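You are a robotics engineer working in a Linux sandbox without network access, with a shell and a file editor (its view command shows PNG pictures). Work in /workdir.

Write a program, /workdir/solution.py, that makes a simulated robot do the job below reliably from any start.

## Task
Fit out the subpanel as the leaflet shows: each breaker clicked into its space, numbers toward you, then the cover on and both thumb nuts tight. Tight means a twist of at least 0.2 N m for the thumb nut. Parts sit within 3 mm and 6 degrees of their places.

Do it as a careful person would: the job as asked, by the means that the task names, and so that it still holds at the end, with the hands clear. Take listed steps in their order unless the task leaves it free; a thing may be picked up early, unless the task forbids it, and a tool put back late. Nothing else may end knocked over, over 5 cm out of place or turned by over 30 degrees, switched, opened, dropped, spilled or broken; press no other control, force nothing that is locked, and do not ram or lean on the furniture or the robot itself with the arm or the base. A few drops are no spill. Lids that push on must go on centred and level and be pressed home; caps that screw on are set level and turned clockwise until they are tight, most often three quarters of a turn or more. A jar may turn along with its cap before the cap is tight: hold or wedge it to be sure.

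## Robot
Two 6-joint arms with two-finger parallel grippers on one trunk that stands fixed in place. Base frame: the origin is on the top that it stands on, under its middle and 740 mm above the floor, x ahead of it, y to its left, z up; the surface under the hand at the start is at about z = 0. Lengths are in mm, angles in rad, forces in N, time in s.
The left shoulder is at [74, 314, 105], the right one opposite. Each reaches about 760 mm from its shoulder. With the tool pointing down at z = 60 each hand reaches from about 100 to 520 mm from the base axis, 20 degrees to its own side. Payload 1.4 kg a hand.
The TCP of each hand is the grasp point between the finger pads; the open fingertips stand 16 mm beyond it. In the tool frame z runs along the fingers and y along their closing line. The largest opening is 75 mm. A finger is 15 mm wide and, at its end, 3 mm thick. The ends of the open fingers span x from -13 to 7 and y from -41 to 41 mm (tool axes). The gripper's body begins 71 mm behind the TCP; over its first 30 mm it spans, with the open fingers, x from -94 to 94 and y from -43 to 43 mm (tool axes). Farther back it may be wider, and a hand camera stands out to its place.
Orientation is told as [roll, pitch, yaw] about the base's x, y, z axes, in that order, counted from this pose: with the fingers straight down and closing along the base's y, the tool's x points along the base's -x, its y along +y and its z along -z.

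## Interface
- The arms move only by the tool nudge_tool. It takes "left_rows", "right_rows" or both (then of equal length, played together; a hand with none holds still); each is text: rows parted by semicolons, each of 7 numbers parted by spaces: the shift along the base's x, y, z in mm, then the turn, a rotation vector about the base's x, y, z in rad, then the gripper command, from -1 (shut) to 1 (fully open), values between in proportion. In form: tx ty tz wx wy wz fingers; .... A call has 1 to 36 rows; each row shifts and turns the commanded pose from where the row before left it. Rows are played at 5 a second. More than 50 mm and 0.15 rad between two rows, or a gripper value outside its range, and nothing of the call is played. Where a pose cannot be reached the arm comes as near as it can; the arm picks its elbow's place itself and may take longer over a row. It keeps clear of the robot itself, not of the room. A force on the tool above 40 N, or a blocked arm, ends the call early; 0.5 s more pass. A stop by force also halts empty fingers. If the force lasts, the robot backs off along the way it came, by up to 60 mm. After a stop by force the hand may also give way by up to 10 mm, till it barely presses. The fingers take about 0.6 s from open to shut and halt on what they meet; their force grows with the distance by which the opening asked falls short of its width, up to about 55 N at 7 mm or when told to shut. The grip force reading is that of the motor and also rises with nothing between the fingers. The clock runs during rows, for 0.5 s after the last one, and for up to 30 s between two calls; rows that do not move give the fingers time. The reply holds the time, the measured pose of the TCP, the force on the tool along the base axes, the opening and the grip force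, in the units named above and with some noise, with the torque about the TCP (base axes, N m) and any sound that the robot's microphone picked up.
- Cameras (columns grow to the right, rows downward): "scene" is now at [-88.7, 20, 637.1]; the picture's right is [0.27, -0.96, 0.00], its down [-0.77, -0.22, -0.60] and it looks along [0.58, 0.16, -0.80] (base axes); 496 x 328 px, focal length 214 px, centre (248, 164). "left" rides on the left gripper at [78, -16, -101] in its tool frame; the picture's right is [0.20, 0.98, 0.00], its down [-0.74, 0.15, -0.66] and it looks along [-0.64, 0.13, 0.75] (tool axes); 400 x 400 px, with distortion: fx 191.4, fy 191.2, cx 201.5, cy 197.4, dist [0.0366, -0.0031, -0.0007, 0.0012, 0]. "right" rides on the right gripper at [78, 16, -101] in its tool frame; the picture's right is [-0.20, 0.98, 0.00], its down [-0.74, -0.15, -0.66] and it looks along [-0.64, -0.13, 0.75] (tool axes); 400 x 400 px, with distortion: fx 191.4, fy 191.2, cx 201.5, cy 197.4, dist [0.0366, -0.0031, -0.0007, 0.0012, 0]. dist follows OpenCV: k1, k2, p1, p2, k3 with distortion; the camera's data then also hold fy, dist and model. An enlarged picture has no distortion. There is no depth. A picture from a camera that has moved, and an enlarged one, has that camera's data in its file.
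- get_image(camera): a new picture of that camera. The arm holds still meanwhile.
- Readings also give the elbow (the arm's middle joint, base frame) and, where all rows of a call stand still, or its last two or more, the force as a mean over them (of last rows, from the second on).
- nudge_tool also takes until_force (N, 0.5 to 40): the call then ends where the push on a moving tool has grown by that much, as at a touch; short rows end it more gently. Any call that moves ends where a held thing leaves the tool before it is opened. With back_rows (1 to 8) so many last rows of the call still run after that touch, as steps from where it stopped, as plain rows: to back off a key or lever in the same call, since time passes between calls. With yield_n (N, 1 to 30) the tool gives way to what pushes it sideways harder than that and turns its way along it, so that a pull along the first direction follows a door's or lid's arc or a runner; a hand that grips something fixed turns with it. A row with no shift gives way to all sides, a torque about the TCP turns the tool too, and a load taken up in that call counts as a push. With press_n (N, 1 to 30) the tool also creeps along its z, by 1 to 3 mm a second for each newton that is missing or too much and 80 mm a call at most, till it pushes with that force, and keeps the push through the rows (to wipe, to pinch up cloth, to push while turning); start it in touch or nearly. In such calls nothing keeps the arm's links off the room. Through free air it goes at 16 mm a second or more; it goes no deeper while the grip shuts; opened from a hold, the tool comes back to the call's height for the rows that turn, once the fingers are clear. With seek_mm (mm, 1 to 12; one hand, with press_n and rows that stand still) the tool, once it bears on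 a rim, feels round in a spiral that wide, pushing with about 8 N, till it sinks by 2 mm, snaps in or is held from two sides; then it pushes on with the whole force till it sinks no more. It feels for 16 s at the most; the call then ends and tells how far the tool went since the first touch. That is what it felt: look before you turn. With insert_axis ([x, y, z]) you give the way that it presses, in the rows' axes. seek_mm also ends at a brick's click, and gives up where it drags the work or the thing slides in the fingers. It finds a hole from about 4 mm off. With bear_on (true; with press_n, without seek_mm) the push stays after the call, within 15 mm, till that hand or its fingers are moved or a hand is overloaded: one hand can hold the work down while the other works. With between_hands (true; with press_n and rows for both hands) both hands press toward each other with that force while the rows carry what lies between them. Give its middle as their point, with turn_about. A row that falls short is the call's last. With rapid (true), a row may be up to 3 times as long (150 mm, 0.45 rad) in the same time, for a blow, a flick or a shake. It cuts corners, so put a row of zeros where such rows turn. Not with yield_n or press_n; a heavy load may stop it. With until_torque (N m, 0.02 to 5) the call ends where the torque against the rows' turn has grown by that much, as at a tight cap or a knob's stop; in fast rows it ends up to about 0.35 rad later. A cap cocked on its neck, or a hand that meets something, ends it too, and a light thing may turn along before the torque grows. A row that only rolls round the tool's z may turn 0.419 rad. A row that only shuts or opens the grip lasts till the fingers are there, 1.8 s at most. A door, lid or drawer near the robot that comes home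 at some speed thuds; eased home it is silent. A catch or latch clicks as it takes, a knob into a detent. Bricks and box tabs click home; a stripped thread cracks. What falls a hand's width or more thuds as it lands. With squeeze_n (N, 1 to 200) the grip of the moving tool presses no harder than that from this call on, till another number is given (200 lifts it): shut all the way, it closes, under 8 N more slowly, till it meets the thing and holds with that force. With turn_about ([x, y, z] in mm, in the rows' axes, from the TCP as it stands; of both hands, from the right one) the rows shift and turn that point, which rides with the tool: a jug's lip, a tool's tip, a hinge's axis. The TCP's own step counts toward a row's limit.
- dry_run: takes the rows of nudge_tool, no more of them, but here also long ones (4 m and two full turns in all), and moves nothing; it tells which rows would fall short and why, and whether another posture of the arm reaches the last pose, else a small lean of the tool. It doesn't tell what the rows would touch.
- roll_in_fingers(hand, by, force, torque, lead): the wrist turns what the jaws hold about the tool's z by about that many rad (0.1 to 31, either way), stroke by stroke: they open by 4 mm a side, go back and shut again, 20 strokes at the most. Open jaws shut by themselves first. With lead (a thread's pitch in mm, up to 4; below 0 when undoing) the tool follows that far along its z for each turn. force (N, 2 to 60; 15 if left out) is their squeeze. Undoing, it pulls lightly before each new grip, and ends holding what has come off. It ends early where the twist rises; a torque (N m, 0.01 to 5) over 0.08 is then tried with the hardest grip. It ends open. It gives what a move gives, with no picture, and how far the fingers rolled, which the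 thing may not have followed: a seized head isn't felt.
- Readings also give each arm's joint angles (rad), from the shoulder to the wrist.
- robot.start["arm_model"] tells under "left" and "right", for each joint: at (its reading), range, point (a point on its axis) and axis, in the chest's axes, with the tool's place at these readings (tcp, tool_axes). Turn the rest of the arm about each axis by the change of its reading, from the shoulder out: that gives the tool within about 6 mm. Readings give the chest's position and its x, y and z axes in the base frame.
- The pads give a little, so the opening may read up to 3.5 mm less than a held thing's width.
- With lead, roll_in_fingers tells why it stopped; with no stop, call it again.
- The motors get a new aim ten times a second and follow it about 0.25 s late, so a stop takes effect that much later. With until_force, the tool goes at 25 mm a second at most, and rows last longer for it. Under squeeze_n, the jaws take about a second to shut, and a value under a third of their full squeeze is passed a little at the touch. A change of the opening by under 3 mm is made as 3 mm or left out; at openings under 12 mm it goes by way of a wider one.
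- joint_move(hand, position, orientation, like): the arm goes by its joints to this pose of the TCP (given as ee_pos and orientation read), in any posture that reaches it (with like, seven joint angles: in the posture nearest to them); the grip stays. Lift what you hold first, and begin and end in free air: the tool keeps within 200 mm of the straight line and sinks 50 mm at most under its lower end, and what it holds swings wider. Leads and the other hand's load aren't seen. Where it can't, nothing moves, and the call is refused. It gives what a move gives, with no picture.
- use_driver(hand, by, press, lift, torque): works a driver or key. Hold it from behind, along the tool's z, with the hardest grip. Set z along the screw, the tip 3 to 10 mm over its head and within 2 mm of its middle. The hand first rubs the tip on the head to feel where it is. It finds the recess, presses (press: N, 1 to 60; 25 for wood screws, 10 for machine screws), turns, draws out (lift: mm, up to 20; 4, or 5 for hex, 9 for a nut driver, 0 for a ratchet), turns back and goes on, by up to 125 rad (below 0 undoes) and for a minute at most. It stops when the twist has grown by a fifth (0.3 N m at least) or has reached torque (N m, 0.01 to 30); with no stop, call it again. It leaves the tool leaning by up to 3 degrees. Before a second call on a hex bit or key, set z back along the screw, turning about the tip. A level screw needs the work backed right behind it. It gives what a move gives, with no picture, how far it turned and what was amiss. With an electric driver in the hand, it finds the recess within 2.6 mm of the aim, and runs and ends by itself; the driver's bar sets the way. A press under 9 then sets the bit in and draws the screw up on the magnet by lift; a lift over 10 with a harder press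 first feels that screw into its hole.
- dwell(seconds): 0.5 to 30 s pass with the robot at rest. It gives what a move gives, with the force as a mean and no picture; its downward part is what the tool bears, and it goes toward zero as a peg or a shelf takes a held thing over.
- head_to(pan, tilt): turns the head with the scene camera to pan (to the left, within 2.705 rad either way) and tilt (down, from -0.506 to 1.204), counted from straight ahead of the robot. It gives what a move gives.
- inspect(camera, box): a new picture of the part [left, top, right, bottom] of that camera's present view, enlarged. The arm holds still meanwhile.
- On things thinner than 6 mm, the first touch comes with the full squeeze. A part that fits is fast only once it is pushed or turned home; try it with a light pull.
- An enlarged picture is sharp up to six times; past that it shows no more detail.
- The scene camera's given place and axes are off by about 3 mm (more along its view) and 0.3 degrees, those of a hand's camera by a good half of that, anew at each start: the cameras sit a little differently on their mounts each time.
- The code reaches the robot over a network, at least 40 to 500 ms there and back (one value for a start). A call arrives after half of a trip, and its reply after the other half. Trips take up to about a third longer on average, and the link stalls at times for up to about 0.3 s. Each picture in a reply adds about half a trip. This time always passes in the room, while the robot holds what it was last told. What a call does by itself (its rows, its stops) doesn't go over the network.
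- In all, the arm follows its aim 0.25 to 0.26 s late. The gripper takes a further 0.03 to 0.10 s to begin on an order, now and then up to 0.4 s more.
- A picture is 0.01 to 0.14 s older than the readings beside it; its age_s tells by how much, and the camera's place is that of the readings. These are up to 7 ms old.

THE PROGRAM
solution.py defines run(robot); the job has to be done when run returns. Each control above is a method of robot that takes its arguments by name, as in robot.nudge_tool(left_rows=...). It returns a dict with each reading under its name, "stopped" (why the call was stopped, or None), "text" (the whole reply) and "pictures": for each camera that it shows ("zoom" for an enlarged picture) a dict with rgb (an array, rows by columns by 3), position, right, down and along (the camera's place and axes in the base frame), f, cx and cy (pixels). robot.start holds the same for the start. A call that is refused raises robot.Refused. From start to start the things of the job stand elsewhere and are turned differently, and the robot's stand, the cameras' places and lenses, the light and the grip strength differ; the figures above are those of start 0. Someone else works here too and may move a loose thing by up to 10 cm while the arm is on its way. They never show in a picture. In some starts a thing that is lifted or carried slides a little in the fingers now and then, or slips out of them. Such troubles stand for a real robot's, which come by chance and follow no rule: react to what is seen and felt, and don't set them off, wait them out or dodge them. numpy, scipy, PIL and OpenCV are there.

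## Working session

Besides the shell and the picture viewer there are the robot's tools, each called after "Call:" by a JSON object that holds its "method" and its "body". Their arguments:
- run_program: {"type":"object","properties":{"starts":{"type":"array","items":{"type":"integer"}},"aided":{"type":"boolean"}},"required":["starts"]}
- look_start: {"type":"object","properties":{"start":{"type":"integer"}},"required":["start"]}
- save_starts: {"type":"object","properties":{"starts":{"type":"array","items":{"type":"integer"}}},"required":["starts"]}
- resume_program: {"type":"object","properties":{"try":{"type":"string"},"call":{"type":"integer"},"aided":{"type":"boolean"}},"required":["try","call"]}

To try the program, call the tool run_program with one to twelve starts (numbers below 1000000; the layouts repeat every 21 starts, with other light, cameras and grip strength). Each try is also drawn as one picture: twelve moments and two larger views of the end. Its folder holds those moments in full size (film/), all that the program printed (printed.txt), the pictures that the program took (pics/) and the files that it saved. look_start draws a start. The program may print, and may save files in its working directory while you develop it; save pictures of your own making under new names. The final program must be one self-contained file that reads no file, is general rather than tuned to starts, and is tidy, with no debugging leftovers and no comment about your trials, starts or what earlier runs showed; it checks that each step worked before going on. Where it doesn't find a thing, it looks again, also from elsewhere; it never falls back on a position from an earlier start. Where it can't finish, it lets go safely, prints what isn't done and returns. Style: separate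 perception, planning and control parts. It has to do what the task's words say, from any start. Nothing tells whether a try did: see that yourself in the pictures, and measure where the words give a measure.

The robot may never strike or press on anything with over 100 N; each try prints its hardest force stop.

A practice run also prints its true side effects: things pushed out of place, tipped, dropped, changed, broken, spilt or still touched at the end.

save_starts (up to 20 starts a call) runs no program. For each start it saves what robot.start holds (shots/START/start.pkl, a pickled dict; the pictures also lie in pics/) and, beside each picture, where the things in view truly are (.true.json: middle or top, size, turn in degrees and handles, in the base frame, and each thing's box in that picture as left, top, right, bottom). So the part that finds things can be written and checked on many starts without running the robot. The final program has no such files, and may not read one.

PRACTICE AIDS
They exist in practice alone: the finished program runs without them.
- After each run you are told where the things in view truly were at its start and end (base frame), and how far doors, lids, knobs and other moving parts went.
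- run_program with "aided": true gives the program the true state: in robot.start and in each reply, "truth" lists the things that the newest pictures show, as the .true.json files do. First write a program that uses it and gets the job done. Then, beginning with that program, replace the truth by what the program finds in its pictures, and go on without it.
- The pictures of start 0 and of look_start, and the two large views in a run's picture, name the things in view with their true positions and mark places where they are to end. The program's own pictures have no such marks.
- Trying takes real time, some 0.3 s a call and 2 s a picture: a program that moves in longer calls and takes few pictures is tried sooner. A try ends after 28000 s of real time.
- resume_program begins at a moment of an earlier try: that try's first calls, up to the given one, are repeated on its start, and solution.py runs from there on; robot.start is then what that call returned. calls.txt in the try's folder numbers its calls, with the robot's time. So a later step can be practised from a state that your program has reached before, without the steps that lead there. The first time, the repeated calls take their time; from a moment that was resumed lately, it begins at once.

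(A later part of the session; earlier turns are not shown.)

```bash
cd /workdir; wc -l src/*.py; cat build.sh
```

```text
  193 src/arm.py
   52 src/cam.py
    7 src/dbg.py
  156 src/eyes.py
  172 src/find.py
  272 src/fit.py
   47 src/harness.py
  458 src/job.py
  113 src/kin.py
   82 src/models.py
  318 src/plan.py
 1870 total
#!/bin/bash
# ./build.sh [state.pkl] [exp.py]
cd /workdir; cat src/kin.py src/dbg.py src/cam.py src/fit.py src/models.py src/find.py src/eyes.py src/plan.py src/arm.py src/job.py src/harness.py > solution.py
for f in "$@"; do case $f in *.pkl) echo "RESUME = '$(base64 -w0 $f)'" >> solution.py;; *) cat $f >> solution.py;; esac; done
python3 -c "import solution"
```

```bash
cd /workdir; cat src/kin.py src/dbg.py src/cam.py src/fit.py
```

```text
import numpy as np
from scipy.spatial.transform import Rotation

UP = np.array([0.0, 0.0, 1.0])
TOOL_DOWN = np.diag([-1.0, 1.0, -1.0])


def rot(vector):
    return Rotation.from_rotvec(vector).as_matrix()


def rotvec(matrix):
    return Rotation.from_matrix(matrix).as_rotvec()


def pose(rotation=None, position=(0.0, 0.0, 0.0)):
    T = np.eye(4)
    if rotation is not None:
        T[:3, :3] = rotation
    T[:3, 3] = position
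    return T


def inv(T):
    return pose(T[:3, :3].T, -T[:3, :3].T @ T[:3, 3])


def apply(T, points):
    return np.asarray(points, float) @ T[:3, :3].T + T[:3, 3]


def flat_pose(x, y, yaw, z=0.0):
    return pose(rot(UP * yaw), (x, y, z))


def yaw_of(T):
    return np.arctan2(T[1, 0], T[0, 0])


def wrap(angle):
    return (angle + np.pi) % (2 * np.pi) - np.pi


class Kinematics:
    """Forward and inverse kinematics of one arm, as its motors read it."""

    JOINTS = [0, 1, 3, 4, 5, 6]

    def __init__(self, model, chest):
        at = np.array(model["at"])[self.JOINTS]
        self.limits = np.array(model["range"])[self.JOINTS]
        self.points = np.array(model["point"])[self.JOINTS] + chest
        self.axes = np.array(model["axis"])[self.JOINTS]
        self.axes /= np.linalg.norm(self.axes, axis=1)[:, None]
        tool = Rotation.from_matrix(np.array(model["tool_axes"]).T).as_matrix()
        self.tool = pose(tool, np.array(model["tcp"]) + chest)
        self.points, self.axes, self.tool = self.chain(-at)
        self.base = self.points[0] * [1, 1, 0]
        self.signs = np.sign([self.axes[0, 2], self.axes[4, 0]])
        wrist = np.array([self.points[5, 0], self.points[4, 1], self.points[4, 2]])
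        self.wrist = apply(inv(self.tool), wrist)
        self.shoulder = (self.points[1] - self.base)[[0, 2]]
        self.upper = self.points[2, 2] - self.points[1, 2]
        fore = self.points[3] - self.points[2]
        self.fore, self.fore_bend = np.hypot(fore[0], fore[2]), np.arctan2(fore[0], fore[2])
        self.neck = wrist[2] - self.points[3, 2]

    def links(self, q):
        """How far each link has been carried from its place at zero angles, for one or many sets of angles."""
        q = np.asarray(q, float)
        R = rot((self.axes * q[..., None]).reshape(-1, 3)).reshape(*q.shape, 3, 3)
        T = np.zeros((*q.shape, 4, 4))
        T[..., :3, :3], T[..., 3, 3] = R, 1
        T[..., :3, 3] = self.points - (R @ self.points[..., None])[..., 0]
        for j in range(1, 6):
            T[..., j, :, :] = T[..., j - 1, :, :] @ T[..., j, :, :]
        return T

    def chain(self, q):
        """Points and axes of the joints, and the tool's pose, at the angles q."""
        T = self.links(q)
        points = (T[:, :3, :3] @ self.points[..., None])[..., 0] + T[:, :3, 3]
        return points, (T[:, :3, :3] @ self.axes[..., None])[..., 0], T[5] @ self.tool

    def forward(self, q):
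        return self.links(q)[..., 5, :, :] @ self.tool

    def jacobian(self, q, point=None):
        """Shift of a point of the tool (mm, the TCP if none is given) and turn of the tool per joint angle."""
        points, axes, T = self.chain(q)
        return np.c_[np.cross(axes, (T[:3, 3] if point is None else point) - points), axes].T

    def inverse(self, T):
        """Elbow-up joint angles for a tool pose and their margin to the limits (below 0: out of reach)."""
        w = apply(T, self.wrist) - self.base
        azimuth = np.arctan2(w[1], w[0])
        R = rot(-UP * azimuth) @ T[:3, :3]
        z = R[:, 2]
        pitch = np.arctan2(z[0], z[2]) % (2 * np.pi)
        reach = np.array([np.hypot(w[0], w[1]), w[2]]) - self.neck * np.array([np.sin(pitch), np.cos(pitch)])
        reach -= self.shoulder
        span = np.linalg.norm(reach)
        cosine = (span ** 2 - self.upper ** 2 - self.fore ** 2) / (2 * self.upper * self.fore)
        bend = np.arccos(np.clip(cosine, -1, 1))
        q2 = np.arctan2(*reach) - np.arctan2(self.fore * np.sin(bend), self.upper + self.fore * np.cos(bend))
        q3 = bend - self.fore_bend
        q5 = np.arccos(np.clip(self.signs[1] * z[1], -1, 1))
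        rest = rot([-self.signs[1] * q5, 0, 0]) @ rot([0, -pitch, 0]) @ R @ self.tool[:3, :3].T
        q = np.array([self.signs[0] * azimuth, q2, q3, pitch - q2 - q3, q5, np.arctan2(rest[0, 2], rest[0, 0])])
        return q, min(self.margin(q), (self.upper + self.fore - span) / 30)

    def margin(self, q):
        return min((q - self.limits[:, 0]).min(), (self.limits[:, 1] - q).min())
np.set_printoptions(precision=1,suppress=True,linewidth=160)
def dg(t): return np.r_[t[:3],np.degrees(t[3:])]
def odd(reply):
    return {k:v for k,v in reply.items() if not k.startswith(('left_','right_','chest','head','left j','right j')) and k not in('text','pictures','truth','time_s','arm_model','age_s','camera','stops so far') and not k.startswith("stopped in") and v != "" and v is not None}
def desc(g):
    z=g.T[:3,2]; y=g.held[:3,1]; sk=np.linalg.norm(rotvec(g.T[:3,:3]@g.held[:3,:3].T))
    return ('A' if abs(y[1])>.7 else 'B')+f'{np.arccos(-z[2]):.1f}'+(f's{sk:.1f}' if sk>.01 else '')
import cv2


class View:
    """A picture with the camera that took it."""

    def __init__(self, picture):
        self.rgb = picture["rgb"]
        axes = np.array([picture["right"], picture["down"], picture["along"]], float).T
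        self.T = pose(Rotation.from_matrix(axes).as_matrix(), picture["position"])
        self.f = np.array([picture["f"], picture.get("fy", picture["f"])], float)
        self.centre = np.array([picture["cx"], picture["cy"]], float) - 0.5
        self.dist = np.array(picture.get("dist", np.zeros(5)), float)
        self.size = np.array(self.rgb.shape[1::-1])
        self.blurs = {}
        light = cv2.GaussianBlur(self.rgb.max(2).astype(np.float32), (0, 0), 10)
        self.gain = np.clip(110 / (light[..., None] + 5), 1, 4)

    def blurred(self, sigma):
        if sigma not in self.blurs:
            self.blurs[sigma] = cv2.GaussianBlur(self.rgb.astype(np.float32), (0, 0), sigma)
        return self.blurs[sigma]

    def lit(self, sigma):
        """The blurred picture with its shadows brightened."""
        return self.blurred(sigma) * self.gain

    def pixels(self, local):
        """Pixels of points given in the camera's own frame."""
        n = local[..., :2] / np.maximum(local[..., 2:], 1e-3)
        if self.dist.any():
            k1, k2, p1, p2, _ = self.dist
            x, y = n[..., 0], n[..., 1]
            r2 = np.minimum(x * x + y * y, 4.0)
            gain = 1 + k1 * r2 + k2 * r2 * r2
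            n = np.stack([x * gain + 2 * p1 * x * y + p2 * (r2 + 2 * x * x),
                          y * gain + 2 * p2 * x * y + p1 * (r2 + 2 * y * y)], -1)
        return n * self.f + self.centre

    def project(self, points):
        return self.pixels(apply(inv(self.T), points))

    def rays(self, pixels):
        n = (np.asarray(pixels, float).reshape(-1, 2) - self.centre) / self.f
        if self.dist.any():
            n = cv2.undistortPoints(n[:, None], np.eye(3), self.dist)[:, 0]
        return np.c_[n, np.ones(len(n))] @ self.T[:3, :3].T

    def ground(self, pixels, z):
        """Where the pixels' rays meet the level plane at height z."""
        rays = self.rays(pixels)
        return self.T[:3, 3] + rays * ((z - self.T[2, 3]) / rays[:, 2:])
from copy import copy
from scipy.spatial import ConvexHull


class Solid:
    """A convex piece of one colour. Colour None: it only hides things. Traced False: its edges aren't used.
    Shiny: it may look lighter or darker than what is beside it."""

    def __init__(self, vertices, colour, traced=True, shiny=False):
        self.vertices, self.shiny = np.array(vertices, float), shiny
        self.colour = None if colour is None else np.array(colour, float)
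        hull = ConvexHull(self.vertices)
        _, first, face = np.unique(hull.equations.round(4) + 0.0, axis=0, return_index=True, return_inverse=True)
        self.planes = hull.equations[first]
        self.edges = sorted({tuple(sorted(np.delete(corners, k)))
                             for i, corners in enumerate(hull.simplices) for k in range(3)
                             if traced and colour is not None and face[i] != face[hull.neighbors[i, k]]})
        self.middle = self.vertices.mean(0)
        self.radius = np.linalg.norm(self.vertices - self.middle, axis=1).max()

    def moved(self, T):
        solid = copy(self)
        solid.vertices, solid.middle, solid.planes = apply(T, self.vertices), apply(T, self.middle), self.planes @ inv(T)
        return solid

    def hit(self, origin, rays):
        """Distance along each unit ray to the surface (inf: missed) and the face that it meets."""
        slope = rays @ self.planes[:, :3].T
        height = self.planes[:, :3] @ origin + self.planes[:, 3]
        t = -height / np.where(np.abs(slope) < 1e-9, 1e-9, slope)
        entering = np.where(slope <= -1e-9, t, -np.inf)
        near, far = entering.max(1), np.where(slope > -1e-9, t, np.inf).min(1)
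        return np.where((near < far) & (near > 0), near, np.inf), entering.argmax(1)


def box(x, y, z, colour, traced=True):
    return Solid([(a, b, c) for a in x for b in y for c in z], colour, traced)


def cylinder(x, y, radius, z, colour, sides=16, shiny=False):
    angles = np.arange(sides) * 2 * np.pi / sides
    radius *= 2 / (1 + np.cos(np.pi / sides))
    return Solid([(x + radius * np.cos(a), y + radius * np.sin(a), c) for a in angles for c in z], colour, shiny=shiny)


def cast(origin, rays, scene):
    """Distance and shaded colour (nan: unknown) that each unit ray meets in a list of (solids, pose)."""
    depth, colour = np.full(len(rays), np.inf), np.full((len(rays), 3), np.nan)
    for solids, T in scene:
        start, local = apply(inv(T), origin), rays @ T[:3, :3]
        for solid in solids:
            offset = solid.middle - start
            near = np.flatnonzero(offset @ offset - (local @ offset) ** 2 < solid.radius ** 2)
            if not len(near):
                continue
            t, face = solid.hit(start, local[near])
            nearer = t < depth[near]
            near = near[nearer]
            depth[near] = t[nearer]
            if solid.colour is None:
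                colour[near] = np.nan
            else:
                upward = solid.planes[face[nearer], :3] @ T[2, :3]
                colour[near] = (0.68 + 0.32 * np.maximum(upward, 0))[:, None] * solid.colour
    return depth, colour


def unit(v):
    return v / np.maximum(np.linalg.norm(v, axis=-1, keepdims=True), 1e-9)


class Outline:
    """The edges of a thing that a view should show, with the step in colour across each of them."""

    def __init__(self, view, solids, T, others, spacing=5.0, border=3):
        self.view, origin = view, view.T[:3, 3]
        ends = np.array([s.vertices[list(e)] for s in solids for e in s.edges])
        depth = np.maximum(np.linalg.norm(apply(T, ends.mean(1)) - origin, axis=1), 60)
        length = np.linalg.norm(ends[:, 1] - ends[:, 0], axis=1) * view.f[0] / depth
        count = np.round(length / spacing).astype(int).clip(1, 120) * (length > 0.8)
        edge = np.repeat(np.arange(len(ends)), count)
        share = np.concatenate([(np.arange(n) + 0.5) / n for n in count if n] or [[]])
        points = ends[edge, 0] + share[:, None] * (ends[edge, 1] - ends[edge, 0])
        self.points, self.tangents = points, unit(ends[edge, 1] - ends[edge, 0])
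        self.edge, self.shiny = edge, np.array([s.shiny for s in solids for _ in s.edges])[edge]
        uv, normal, depth = self.project(T)
        keep = (depth > 20) & (uv > border).all(1) & (uv < view.size - 1 - border).all(1)
        self.contrast = np.zeros((len(points), 3))
        self.select(keep)
        if not keep.any():
            return
        uv, normal = uv[keep], normal[keep]
        towards = apply(T, self.points) - origin
        sides = [unit(view.rays(uv + k * normal)) for k in (-0.9, 0.9, -4, 4)]
        depth, colour = cast(origin, np.concatenate([unit(towards)] + sides), [(solids, T)] + others)
        depth, colour = depth.reshape(5, -1), colour.reshape(5, -1, 3)
        self.contrast = colour[2] - colour[1]
        self.select((depth[0] > np.linalg.norm(towards, axis=1) - 0.5) & np.isfinite(colour[1:]).all((0, 2))
                    & (np.linalg.norm(np.nan_to_num(self.contrast), axis=1) > 30))

    def select(self, keep):
        for name in ("points", "tangents", "contrast", "edge", "shiny"):
            setattr(self, name, getattr(self, name)[keep])

    def __len__(self):
        return len(self.points)

    def project(self, T):
        """Pixels, normals in the picture and depths of the edge points."""
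        local = inv(self.view.T) @ T
        points = apply(local, self.points)
        uv = self.view.pixels(points)
        along = unit(self.view.pixels(points + 0.5 * self.tangents @ local[:3, :3].T) - uv)
        return uv, along[:, ::-1] * [-1, 1], points[:, 2]

    def scores(self, poses, T, blur, most=160):
        """How well the picture, blurred by so many pixels, agrees with each of many poses near T."""
        pick = np.linspace(0, len(self) - 1, min(most, len(self))).astype(int)
        normal = self.project(T)[1][pick]
        local = inv(self.view.T) @ poses
        uv = self.view.pixels(self.points[pick] @ local[:, :3, :3].transpose(0, 2, 1) + local[:, None, :3, 3])
        image = self.view.lit(blur)
        step = sample(image, uv + blur * normal) - sample(image, uv - blur * normal)
        size = np.linalg.norm(self.contrast[pick], axis=1)
        agreed, alien = compare(step, self.contrast[pick], self.shiny[pick])
        return (np.tanh((agreed - 0.7 * alien) / (0.25 * size + 8)) * np.sqrt(size)).sum(1) / np.sqrt(size).sum()

    def match(self, T, reach):
        """For each edge point: the normal, the pixel of the best step within reach, and that step's weight."""
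        uv, normal, _ = self.project(T)
        stride = max(0.5, reach / 10)
        offsets = np.arange(-np.ceil(reach / stride) - 1, np.ceil(reach / stride) + 1.1) * stride
        image, half = self.view.lit(0.7 if reach < 9 else 1.3), max(1.0, stride)
        line = uv[:, None] + offsets[:, None] * normal[:, None]
        step = sample(image, line + half * normal[:, None]) - sample(image, line - half * normal[:, None])
        agreed, alien = compare(step, self.contrast[:, None], self.shiny[:, None])
        strength = np.tanh((agreed - 0.5 * alien) / (0.2 * np.linalg.norm(self.contrast, axis=1)[:, None] + 5))
        peak = (agreed[:, 1:-1] >= agreed[:, :-2]) & (agreed[:, 1:-1] > agreed[:, 2:])
        merit = np.where(peak, strength[:, 1:-1], -1) * np.exp(-0.5 * (offsets[1:-1] / reach) ** 2)
        rows, best = np.arange(len(uv)), merit.argmax(1) + 1
        before, at, after = (agreed[rows, best + k] for k in (-1, 0, 1))
        shift = offsets[best] + stride * np.clip(0.5 * (after - before) / np.maximum(2 * at - before - after, 1e-6), -1, 1)
        weight = np.where(peak[rows, best - 1], np.clip(strength[rows, best] * 1.6 - 0.25, 0, 1), 0)
        weight *= (uv > 1).all(1) & (uv < self.view.size - 2).all(1)
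        return normal, uv + shift[:, None] * normal, weight

    def support(self, T, tolerance=1.2):
        """The share of the edge points that the picture confirms."""
        if not len(self):
            return 0.0
        normal, found, weight = self.match(T, 2 * tolerance)
        miss = ((found - self.project(T)[0]) * normal).sum(1)
        size = np.sqrt(np.linalg.norm(self.contrast, axis=1))
        return float((weight * np.exp(-0.5 * (miss / tolerance) ** 2) * size).sum() / size.sum())


def compare(step, contrast, shiny):
    """The parts of steps in colour that do and don't agree with the expected ones."""
    direction = np.where(shiny[..., None], unit(step), unit(contrast))
    agreed = (step * direction).sum(-1)
    return agreed, np.linalg.norm(step - agreed[..., None] * direction, axis=-1)


def sample(image, uv):
    uv = uv.astype(np.float32)
    return cv2.remap(image, uv[..., 0], uv[..., 1], cv2.INTER_LINEAR, borderMode=cv2.BORDER_REPLICATE)


def nudged(T, twist):
    """The pose shifted (mm) and turned (rad) in its own frame."""
    return T @ pose(rot(twist[3:]), twist[:3])


def twist_between(A, B):
    D = inv(A) @ B
    return np.r_[D[:3, 3], rotvec(D[:3, :3])]


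def skew(v):
    return np.cross(np.eye(3), v)


def carried(cov, T):
    """The covariance of a frame's twist, told in another frame that lies at T in it."""
    R = T[:3, :3].T
    A = np.block([[R, -R @ skew(T[:3, 3])], [np.zeros((3, 3)), R]])
    return A @ cov @ A.T


def spread(shift, turn):
    """A twist's covariance from its deviations in mm and degrees."""
    return np.diag(np.r_[np.ones(3) * shift, np.radians(np.ones(3) * turn)] ** 2)


def refine(outlines, T, prior, cov, reaches):
    """Pull the pose onto the edges in the pictures, held by a prior. Gives the pose and its covariance."""
    stiffness, steps = np.linalg.inv(cov), np.diag([0.1] * 3 + [0.001] * 3)
    H = stiffness
    for reach in reaches:
        rows = []
        for outline in outlines:
            normal, found, weight = outline.match(T, reach)
            uv = outline.project(T)[0]
            J = np.stack([((outline.view.project(apply(nudged(T, d), outline.points)) - uv) * normal).sum(1) / d.sum()
                          for d in steps], 1)
            alike = np.bincount(outline.edge)[outline.edge]
            rows.append(np.c_[J, ((found - uv) * normal).sum(1), weight / np.sqrt(1 + alike / 2)])
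        rows = np.concatenate(rows)
        J, miss, weight = rows[:, :6], rows[:, 6], rows[:, 7]
        twist, away = np.zeros(6), twist_between(prior, T)
        for width in (0.8, 0.5, 0.3, 0.25):
            scale = max(0.55, width * reach)
            w = weight / (1 + ((miss - J @ twist) / scale) ** 2) ** 2 / max(0.7, reach / 4) ** 2
            H = stiffness + J.T @ (J * w[:, None])
            twist = np.linalg.solve(H, J.T @ (w * miss) - stiffness @ away)
        T = nudged(T, twist)
    return T, np.linalg.inv(H)


class Fit:
    """A thing's pose as found in pictures: its covariance, and how many of its edges were confirmed."""

    def __init__(self, T, cov, support, count):
        self.T, self.cov, self.support, self.count = T, cov, support, count


def settle(views, solids, T, prior, cov, others, reach=6.0):
    """The fit that is reached from the pose T. others(T) lists what else is there."""
    for reaches in ((reach, reach * 0.7, reach * 0.5), (3.0, 2.0, 2.0)):
        outlines = [o for o in (Outline(view, solids, T, others(T)) for view in views) if len(o) > 5]
        if not outlines:
            return Fit(prior, cov, 0.0, 0)
        T, found_cov = refine(outlines, T, prior, cov, reaches)
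    count = sum(len(o) for o in outlines)
    return Fit(T, found_cov, sum(o.support(T) * len(o) for o in outlines) / count, count)


def locate(views, solids, prior, cov, others, tries=4):
    """Search the first view for the thing round a prior pose, and fit the best finds to all views."""
    outline = Outline(views[0], solids, prior, others(prior), border=-15)
    if len(outline) < 8:
        return Fit(prior, cov, 0.0, 0)
    random = np.random.default_rng(0)
    twists = random.standard_normal((2500, 6)) @ np.linalg.cholesky(cov).T * 1.2
    twists[0] = 0
    marks = outline.points[np.linspace(0, len(outline) - 1, 12).astype(int)]

    def posed(twists):
        poses = np.tile(np.eye(4), (len(twists), 1, 1))
        poses[:, :3, :3], poses[:, :3, 3] = rot(twists[:, 3:]), twists[:, :3]
        poses = prior @ poses
        return poses, views[0].project(marks @ poses[:, :3, :3].transpose(0, 2, 1) + poses[:, None, :3, 3])

    poses, uv = posed(twists)
    doubt = np.median(np.linalg.norm(uv - uv[0], axis=2))
    blur = 1.5 if doubt < 6 else 2.5 if doubt < 14 else 4.0
    score = outline.scores(poses, prior, blur)
    parents = twists[np.argsort(-score)[:40]]
    twists = np.concatenate([parents, np.repeat(parents, 40, 0) + 0.25 * twists[:1600]])
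    poses, uv = posed(twists)
    stiffness = np.linalg.inv(cov)
    score = outline.scores(poses, prior, max(1.5, blur * 0.7)) - 0.002 * ((twists @ stiffness) * twists).sum(1)
    fits = []
    while len(fits) < tries and score.max() > -1:
        best = score.argmax()
        score[np.linalg.norm(uv - uv[best], axis=2).mean(1) < 2 * blur] = -9
        fits.append(settle(views, solids, poses[best], prior, cov, others, 2 * blur + 1))

    def merit(fit):
        away = twist_between(prior, fit.T)
        return fit.support - 0.003 * away @ stiffness @ away
    return max(fits, key=merit)
```

```bash
cd /workdir; cat src/models.py src/find.py
```

```text
WOOD, STEEL, BLACK, BRASS = (140, 100, 72), (155, 155, 158), (48, 46, 48), (185, 140, 45)
PAINT = {"red": (190, 45, 40), "green": (45, 125, 60), "blue": (45, 80, 165),
         "yellow": (205, 165, 40), "white": (205, 200, 195)}
PITCH, SEAT_Z, RIM_Z, STUD_Z = 25.4, 26.0, 74.0, 90.0
SHOULDER_Z, BOSS_Z, FULL_GAP = 46.2, 62.4, 75.0
TIGHT_Z, THREAD_Z = 77.0, 83.0
STUDS = [(-108.0, -70.0), (85.0, 70.0)]


def panel_solids():
    solids = [box((-155, 155), (-107, 107), (0, 18), (172, 142, 95)),
              box((-134, 134), (-94, 94), (18, 21), (100, 100, 104), False),
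              box((-108, 108), (-39, 39), (21, 26), (58, 56, 58), False),
              box((-104.1, 104.1), (9, 27.2), (25.9, 26.4), (195, 105, 58)),
              box((-101.3, 101.3), (-66.9, -48.6), (21, 22.1), (170, 166, 162)),
              box((-115, 49.5), (66.1, 76.1), (21, 33.5), (175, 172, 172))]
    for s in (-1, 1):
        solids += [box((s * 134.7, s * 132.1), (-89, 89), (18, RIM_Z), STEEL),
                   box((-129, 129), (s * 94.8, s * 92.2), (18, RIM_Z), STEEL),
                   box((-108, 108), (s * 39, s * 41.9), (21, 36.8), BLACK, s < 0)]
        solids += [box((s * 128.5, s * 135), (t * 88.5, t * 95), (18, RIM_Z), None) for t in (-1, 1)]
    for x in (np.arange(8) - 3.5) * PITCH:
        solids.append(box((x - 0.6, x + 0.6), (12.1, 24.1), (26.4, 43), (150, 62, 32)))
    for x in (np.arange(7) - 3) * PITCH:
        solids.append(box((x - 0.5, x + 0.5), (-66.8, -48.7), (22, 22.12), (115, 112, 110)))
    for x, y in STUDS:
        solids += [cylinder(x, y, 8.1, (21, 74.4), STEEL), cylinder(x, y, 2.8, (74.4, STUD_Z), (235, 232, 230), 8)]
    return solids


def breaker_solids(colour):
    extra = PITCH / 2 if colour == "green" else 0.0
    w = 12 + extra
    return [box((-w, w), (-38, 38), (0, SHOULDER_Z), BLACK),
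            box((-w, w), (-22, 22), (SHOULDER_Z, BOSS_Z), PAINT[colour]),
            box((3.8 - w, w - 3.8), (-2.8, 18.3), (61, BOSS_Z + 0.1), BLACK),
            box((5 - w, w - 5), (-0.4, 7.9), (BOSS_Z, 71), BLACK)] + [
        cylinder(x, -30.2, 3.6, (SHOULDER_Z, 47), (170, 168, 168), 8) for x in sorted({extra, -extra})]


def cover_solids():
    solids = [box((-45, 85), (-82, -58), (2, 3.1), (205, 198, 188)), box((-45, 85), (-58, -42), (2, 3.1), (215, 130, 35))]
    for s in (-1, 1):
        solids += [box((-135, 135), (s * 23.6, s * 95), (0, 3), STEEL), box((s * 103.2, s * 135), (-23.7, 23.7), (0, 3), STEEL),
                   box((s * 103.2, s * 106.1), (-26.5, 26.5), (3, 20.8), STEEL),
                   box((-103.2, 103.2), (s * 23.6, s * 26.5), (3, 20.8), STEEL)]
    return solids + [cylinder(x, y, 4.1, (2, 3.05), (70, 55, 45), 12) for x, y in STUDS]


def nut_solids():
    return [cylinder(0, 0, 12.5, (4.8, 16), BRASS, 24, True), cylinder(0, 0, 4.4, (15, 16.05), (60, 35, 15), 16, True)]


def stud_solids():
    return [cylinder(0, 0, 3, (RIM_Z, STUD_Z - 1), STEEL, 16, True), cylinder(0, 0, 2.05, (RIM_Z, STUD_Z), (235,) * 3, 12, True)]


def leaflet_solids():
    return [Solid([(x, y + d, z) for x in (-211, 211) for y, z in ((-95, 0), (54, 265)) for d in (0, 2)], (170, 160, 145))]


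def gripper_solids(gap):
    """What the gripper hides from its own camera, in the tool frame."""
    finger = [(-13, 0, 17), (4, 0, 17), (-13, 4, 17), (4, 4, 17), (-15, 0, 0), (9, 0, 0), (-15, 8, 0), (9, 8, 0),
              (-60, 0, -71), (25, 0, -71), (-60, 45, -71), (25, 45, -71)]
    return [Solid([(x, s * (gap / 2 + y), z) for x, y, z in finger], None) for s in (-1, 1)] + [
        box((-90, 10), (-94, 94), (-130, -68), None)]


TABLE = [box((-1500, 1500), (-1500, 1500), (-50, 0), WOOD, False)]
SOLIDS = {"panel": panel_solids(), "cover": cover_solids(), "nut": nut_solids(), "leaflet": leaflet_solids(),
          **{colour: breaker_solids(colour) for colour in PAINT}}


def capsule(a, b, radius):
    corners = np.array([(x, y, z) for x in (-1, 0, 1) for y in (-1, 0, 1) for z in (-1, 0, 1) if x or y or z])
    return Solid(np.concatenate([end + radius * unit(corners) for end in (a, b)]), None)


MAST = [cylinder(2, 0, 56, (0, 25), None), box((-38, 38), (-38, 38), (0, 110), None),
        capsule(np.array([0.0, 0, 90]), np.array([-140.0, 0, 500]), 22)]
FOOT = [box((-42, 42), (-103, 103), (0, 22), None), cylinder(0, 0, 50, (0, 150), None, 8)]
PALETTE = {"wood": (0.433, 0.328, 0.018, 75), "floor": (0.415, 0.345, 0.015, 110), "black": (0.35, 0.328, 0.035, 24),
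           "steel": (0.338, 0.332, 0.018, 130), "paper": (0.355, 0.337, 0.016, 160), "red": (0.61, 0.21, 0.07, 65),
           "green": (0.25, 0.46, 0.055, 60), "blue": (0.21, 0.295, 0.06, 70), "yellow": (0.475, 0.372, 0.035, 110),
           "brass": (0.42, 0.362, 0.02, 175), "copper": (0.52, 0.28, 0.04, 75)}
CLUES = {"leaflet": (("steel", "paper"), 130, 60), "panel": (("steel", "black", "copper"), 45, 50),
         "cover": (("steel", "paper"), 3, 45), "nut": (("yellow", "brass"), 13, 7), "white": (("steel", "paper"), 56, 10),
         **{colour: ((colour,), 56, 10) for colour in ("red", "green", "blue")}, "yellow": (("yellow", "brass"), 56, 10)}
LARGE = ("leaflet", "panel", "cover")
CELL = 4.0
GRID = np.stack(np.meshgrid(np.arange(-200, 1050, CELL), np.arange(-950, 950, CELL), indexing="ij"), -1)
WITHIN_REACH = np.hypot(np.maximum(GRID[..., 0] - 60, -4 * (GRID[..., 0] - 60)), np.abs(GRID[..., 1]) - 300) < 880


def shades(rgb):
    """For each pixel, the chance that it is of each colour of the palette (red and green share, spread, brightness)."""
    rgb = np.asarray(rgb, np.float32) + 8
    total = rgb.sum(-1)
    red, green, light = rgb[..., 0] / total, rgb[..., 1] / total, np.log(total / 3)
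    chances = {name: np.exp(-0.5 * (((red - r) ** 2 + 3 * (green - g) ** 2) / width ** 2
                                    + ((light - np.log(level + 8)) / 0.45) ** 2)) / width + 1e-12
               for name, (r, g, width, level) in PALETTE.items()}
    whole = sum(chances.values())
    return {name: (chance / whole).astype(np.float32) for name, chance in chances.items()}


def silhouettes(view, scene):
    """A mask of the pixels that the solids of a scene cover."""
    mask = np.zeros(view.rgb.shape[:2], np.uint8)
    for solids, T in scene:
        for solid in solids:
            local = apply(inv(view.T) @ T, solid.vertices)
            if local[:, 2].max() > 5:
                corners = view.pixels(np.maximum(local, [-np.inf, -np.inf, 5])).clip(-5000, 5000)
                cv2.fillConvexPoly(mask, cv2.convexHull(corners.round().astype(np.int32)), 1)
    return cv2.dilate(mask, np.ones((3, 3), np.uint8)).astype(np.float32)


def from_above(view, image, z):
    """A picture's values on the level plane at height z, as a map over the grid."""
    local = apply(inv(view.T), np.dstack([GRID, np.full(GRID.shape[:2], z)]))
    uv = np.where(local[..., 2:] > 0.35 * np.linalg.norm(local, axis=2, keepdims=True), view.pixels(local), -99)
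    return cv2.remap(image, *uv.astype(np.float32).transpose(2, 0, 1), cv2.INTER_LINEAR)


def candidates(views, kind, scene):
    """Places (x, y) where the colours suggest a thing of this kind, the likeliest first, each with its best view."""
    names, z, size = CLUES[kind]
    maps = []
    for view in views:
        free = 1 - silhouettes(view, scene + view.robot) * (1.0 if kind in LARGE else 0.6)
        clue = cv2.GaussianBlur(from_above(view, sum(view.shades[n] for n in names) * free, z), (0, 0), size / CELL)
        if kind not in LARGE:
            beside = ("wood", "floor") if kind == "nut" else ("black",)
            near = cv2.GaussianBlur(from_above(view, sum(view.shades[n] for n in beside), z - 12), (0, 0), 22 / CELL)
            clue *= np.minimum(near / (0.6 if kind == "nut" else 0.2), 1)
        maps.append(clue)
    evidence = np.max(maps, 0) * WITHIN_REACH
    peaks = np.argwhere((evidence == cv2.dilate(evidence, np.ones((9, 9), np.uint8))) & (evidence > 0.05))
    for i, j in sorted(peaks, key=lambda p: -evidence[tuple(p)]):
        point = np.r_[GRID[i, j], z]
        seeing = [v for v, m in zip(views, maps) if m[i, j] > 0.6 * evidence[i, j]]
        view = min(seeing, key=lambda v: np.abs(v.project(point) / v.size - 0.5).max())
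        offset = point - view.T[:3, 3]
        if cast(view.T[:3, 3], unit(offset)[None], scene + view.robot)[0][0] > np.linalg.norm(offset) + 10:
            yield point[:2], view


def likeness(view, kind, T, others):
    """How well the colours within a thing's outline agree with its own, from 0 to 1."""
    corners = view.project(apply(T, np.concatenate([solid.vertices for solid in SOLIDS[kind]])))
    low, high = np.maximum(corners.min(0), 0), np.minimum(corners.max(0), view.size - 1)
    uv = np.stack(np.meshgrid(*np.linspace(low, high, 40).T), -1).reshape(-1, 2)
    rays = unit(view.rays(uv))
    depth, colour = cast(view.T[:3, 3], rays, [(SOLIDS[kind], T)])
    shown = (depth < cast(view.T[:3, 3], rays, others)[0]) & np.isfinite(colour[:, 0]) & (low < high).all()
    if shown.sum() < 20:
        return 0.0
    seen, due = shades(sample(view.blurred(0.7), uv[None, shown])[0]), shades(colour[shown] * 0.8)
    groups = [("black",), ("steel", "paper"), ("red", "copper"), ("green",), ("blue",), ("yellow", "brass")]
    agreed = []
    for group in groups:
        there = sum(due[name] for name in group) > 0.5
        if there.mean() > 0.12:
            allowed = group + ("black",) * (kind in LARGE)
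            agreed.append(sum(seen[name] for name in allowed)[there].mean())
    return float(min(agreed, default=0.0))


def resting(shift, turn):
    """The covariance of a thing that stands on the table, known to so many mm and degrees."""
    return spread([shift, shift, 0.8], [0.3, 0.3, turn])


def examine(view, kind, xy, others, tries=3):
    """The best fit, at any turn, of a thing that stands near a place."""
    random, size = np.random.default_rng(0), CLUES[kind][2]
    turns = [0.0] if kind == "nut" else np.radians(np.arange(0, 360, 30))
    finds = []
    for turn in turns:
        T = flat_pose(*xy, turn)
        outline = Outline(view, SOLIDS[kind], T, others, border=-10)
        if len(outline) > 7:
            steps = random.uniform(-1, 1, (3000 if kind in LARGE else 400, 3)) * [1.8 * size, 1.8 * size, 0.3]
            poses = np.tile(np.eye(4), (len(steps), 1, 1))
            poses[:, :3, :3], poses[:, :2, 3] = rot((turn + steps[:, 2:]) * UP), xy + steps[:, :2]
            score = outline.scores(poses, T, 2.5 if kind in LARGE else 1.5, most=90)
            finds.append((score.max(), poses[score.argmax()]))
    starts = [T for _, T in sorted(finds, key=lambda find: -find[0])[:tries]]
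    fits = [settle([view], SOLIDS[kind], T, T, resting(size, 15), lambda _: others, 5.0) for T in starts]
    if fits and kind not in ("nut", "leaflet"):
        T = max(fits, key=lambda fit: fit.support).T @ flat_pose(0, 0, np.pi)
        fits.append(settle([view], SOLIDS[kind], T, T, resting(size, 15), lambda _: others, 4.0))
    return max(fits, key=lambda fit: fit.support, default=None)


def find(views, kind, scene, most=8, log=None):
    """The pose of a thing of this kind that the scene doesn't hold yet, or None."""
    best, merit = None, 0.0
    for count, (xy, view) in enumerate(candidates(views, kind, scene)):
        others = scene + view.robot + [(TABLE, np.eye(4))]
        fit = examine(view, kind, xy, others)
        if fit is not None and fit.count > (60 if kind in LARGE else 9):
            alike = likeness(view, kind, fit.T, others)
            if log is not None: log.append((xy, fit.T[:2, 3], round(fit.support, 2), fit.count, round(alike, 2)))
            if fit.support > 0.5 and alike > 0.3 and fit.support + alike / 2 > merit:
                best, merit = fit.T, fit.support + alike / 2
        if merit > 0.95 or count + 1 == most:
            break
    return None if best is None else flat_pose(*best[:2, 3], yaw_of(best))


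def find_leaflet(views, scene):
    """The pose in which the leaflet's sheet best covers what looks like paper, or None."""
    u, v = np.meshgrid(np.linspace(-1.25, 1.25, 11), np.linspace(-0.25, 1.25, 10))
    points = np.stack([211 * u, 149 * v - 95, 265 * v], -1).reshape(-1, 3)
    inside = ((np.abs(u) < 0.9) & (np.abs(v - 0.5) < 0.45)).ravel()
    outside = ((np.abs(u) > 1.1) | (np.abs(v - 0.5) > 0.55)).ravel()
    maps = [cv2.GaussianBlur((2 * (view.shades["paper"] + view.shades["steel"]) + view.shades["black"] - 0.8)
                             * (1 - silhouettes(view, scene + view.robot)), (0, 0), 1.5) for view in views]

    def scores(places):
        at = points @ rot(places[:, 2:] * UP).transpose(0, 2, 1) + places[:, None] * [1, 1, 0]
        seen = sum(cv2.remap(image, *view.project(at).astype(np.float32).transpose(2, 0, 1), cv2.INTER_LINEAR)
                   for view, image in zip(views, maps))
        return seen[:, inside].mean(1) - 0.4 * seen[:, outside].mean(1)

    random = np.random.default_rng(0)
    places = random.uniform([100, -800, -1.2], [1000, 800, 1.2], (20000, 3))
    places[:, 2] += np.arctan2(places[:, 1], places[:, 0]) - np.pi / 2
    for step in (30, 15, 7):
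        places = np.repeat(places[np.argsort(-scores(places))[:60]], 60, 0) + random.normal(size=(3600, 3)) * [step, step, step / 200]
    T = flat_pose(*places[scores(places).argmax()])
    fit = locate(views, SOLIDS["leaflet"], T, resting(12, 3), lambda _: scene + views[0].robot + [(TABLE, np.eye(4))])
    print("leaflet", T[:2, 3], round(np.degrees(yaw_of(T))), round(scores(places).max(), 2), round(fit.support, 2), fit.count)  #D
    return None if scores(places).max() < 0.15 * len(views) else flat_pose(*fit.T[:2, 3], yaw_of(fit.T))


def table_outline(views, anchors):
    """The convex area of the table: what has its colour and adjoins the points that are known to lie on it."""
    cells = ((np.array(anchors) - GRID[0, 0]) / CELL).astype(np.int32)[:, ::-1]
    known = cv2.fillConvexPoly(np.zeros(GRID.shape[:2], np.uint8), cv2.convexHull(cells), 1) > 0
    alike = np.zeros(known.shape, np.uint8)
    for view in views:
        rgb = from_above(view, view.blurred(1.3), 0) + 1
        hue = (rgb[..., 1] - rgb[..., 2]) / np.maximum(rgb[..., 0] - rgb[..., 2], 1)
        wooden = from_above(view, view.shades["wood"] + view.shades["floor"], 0) > 0.8
        if (wooden & known).sum() > 500:
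            alike |= wooden & (hue < np.median(hue[wooden & known]) + 0.05)
    alike = cv2.morphologyEx(alike, cv2.MORPH_OPEN, np.ones((13, 13), np.uint8))
    labels = cv2.connectedComponents(alike)[1]
    near = cv2.distanceTransform((~known).astype(np.uint8), cv2.DIST_L2, 3) * CELL < 220
    return ConvexHull(GRID[known | near & np.isin(labels, labels[known & (labels > 0)])]).equations
```

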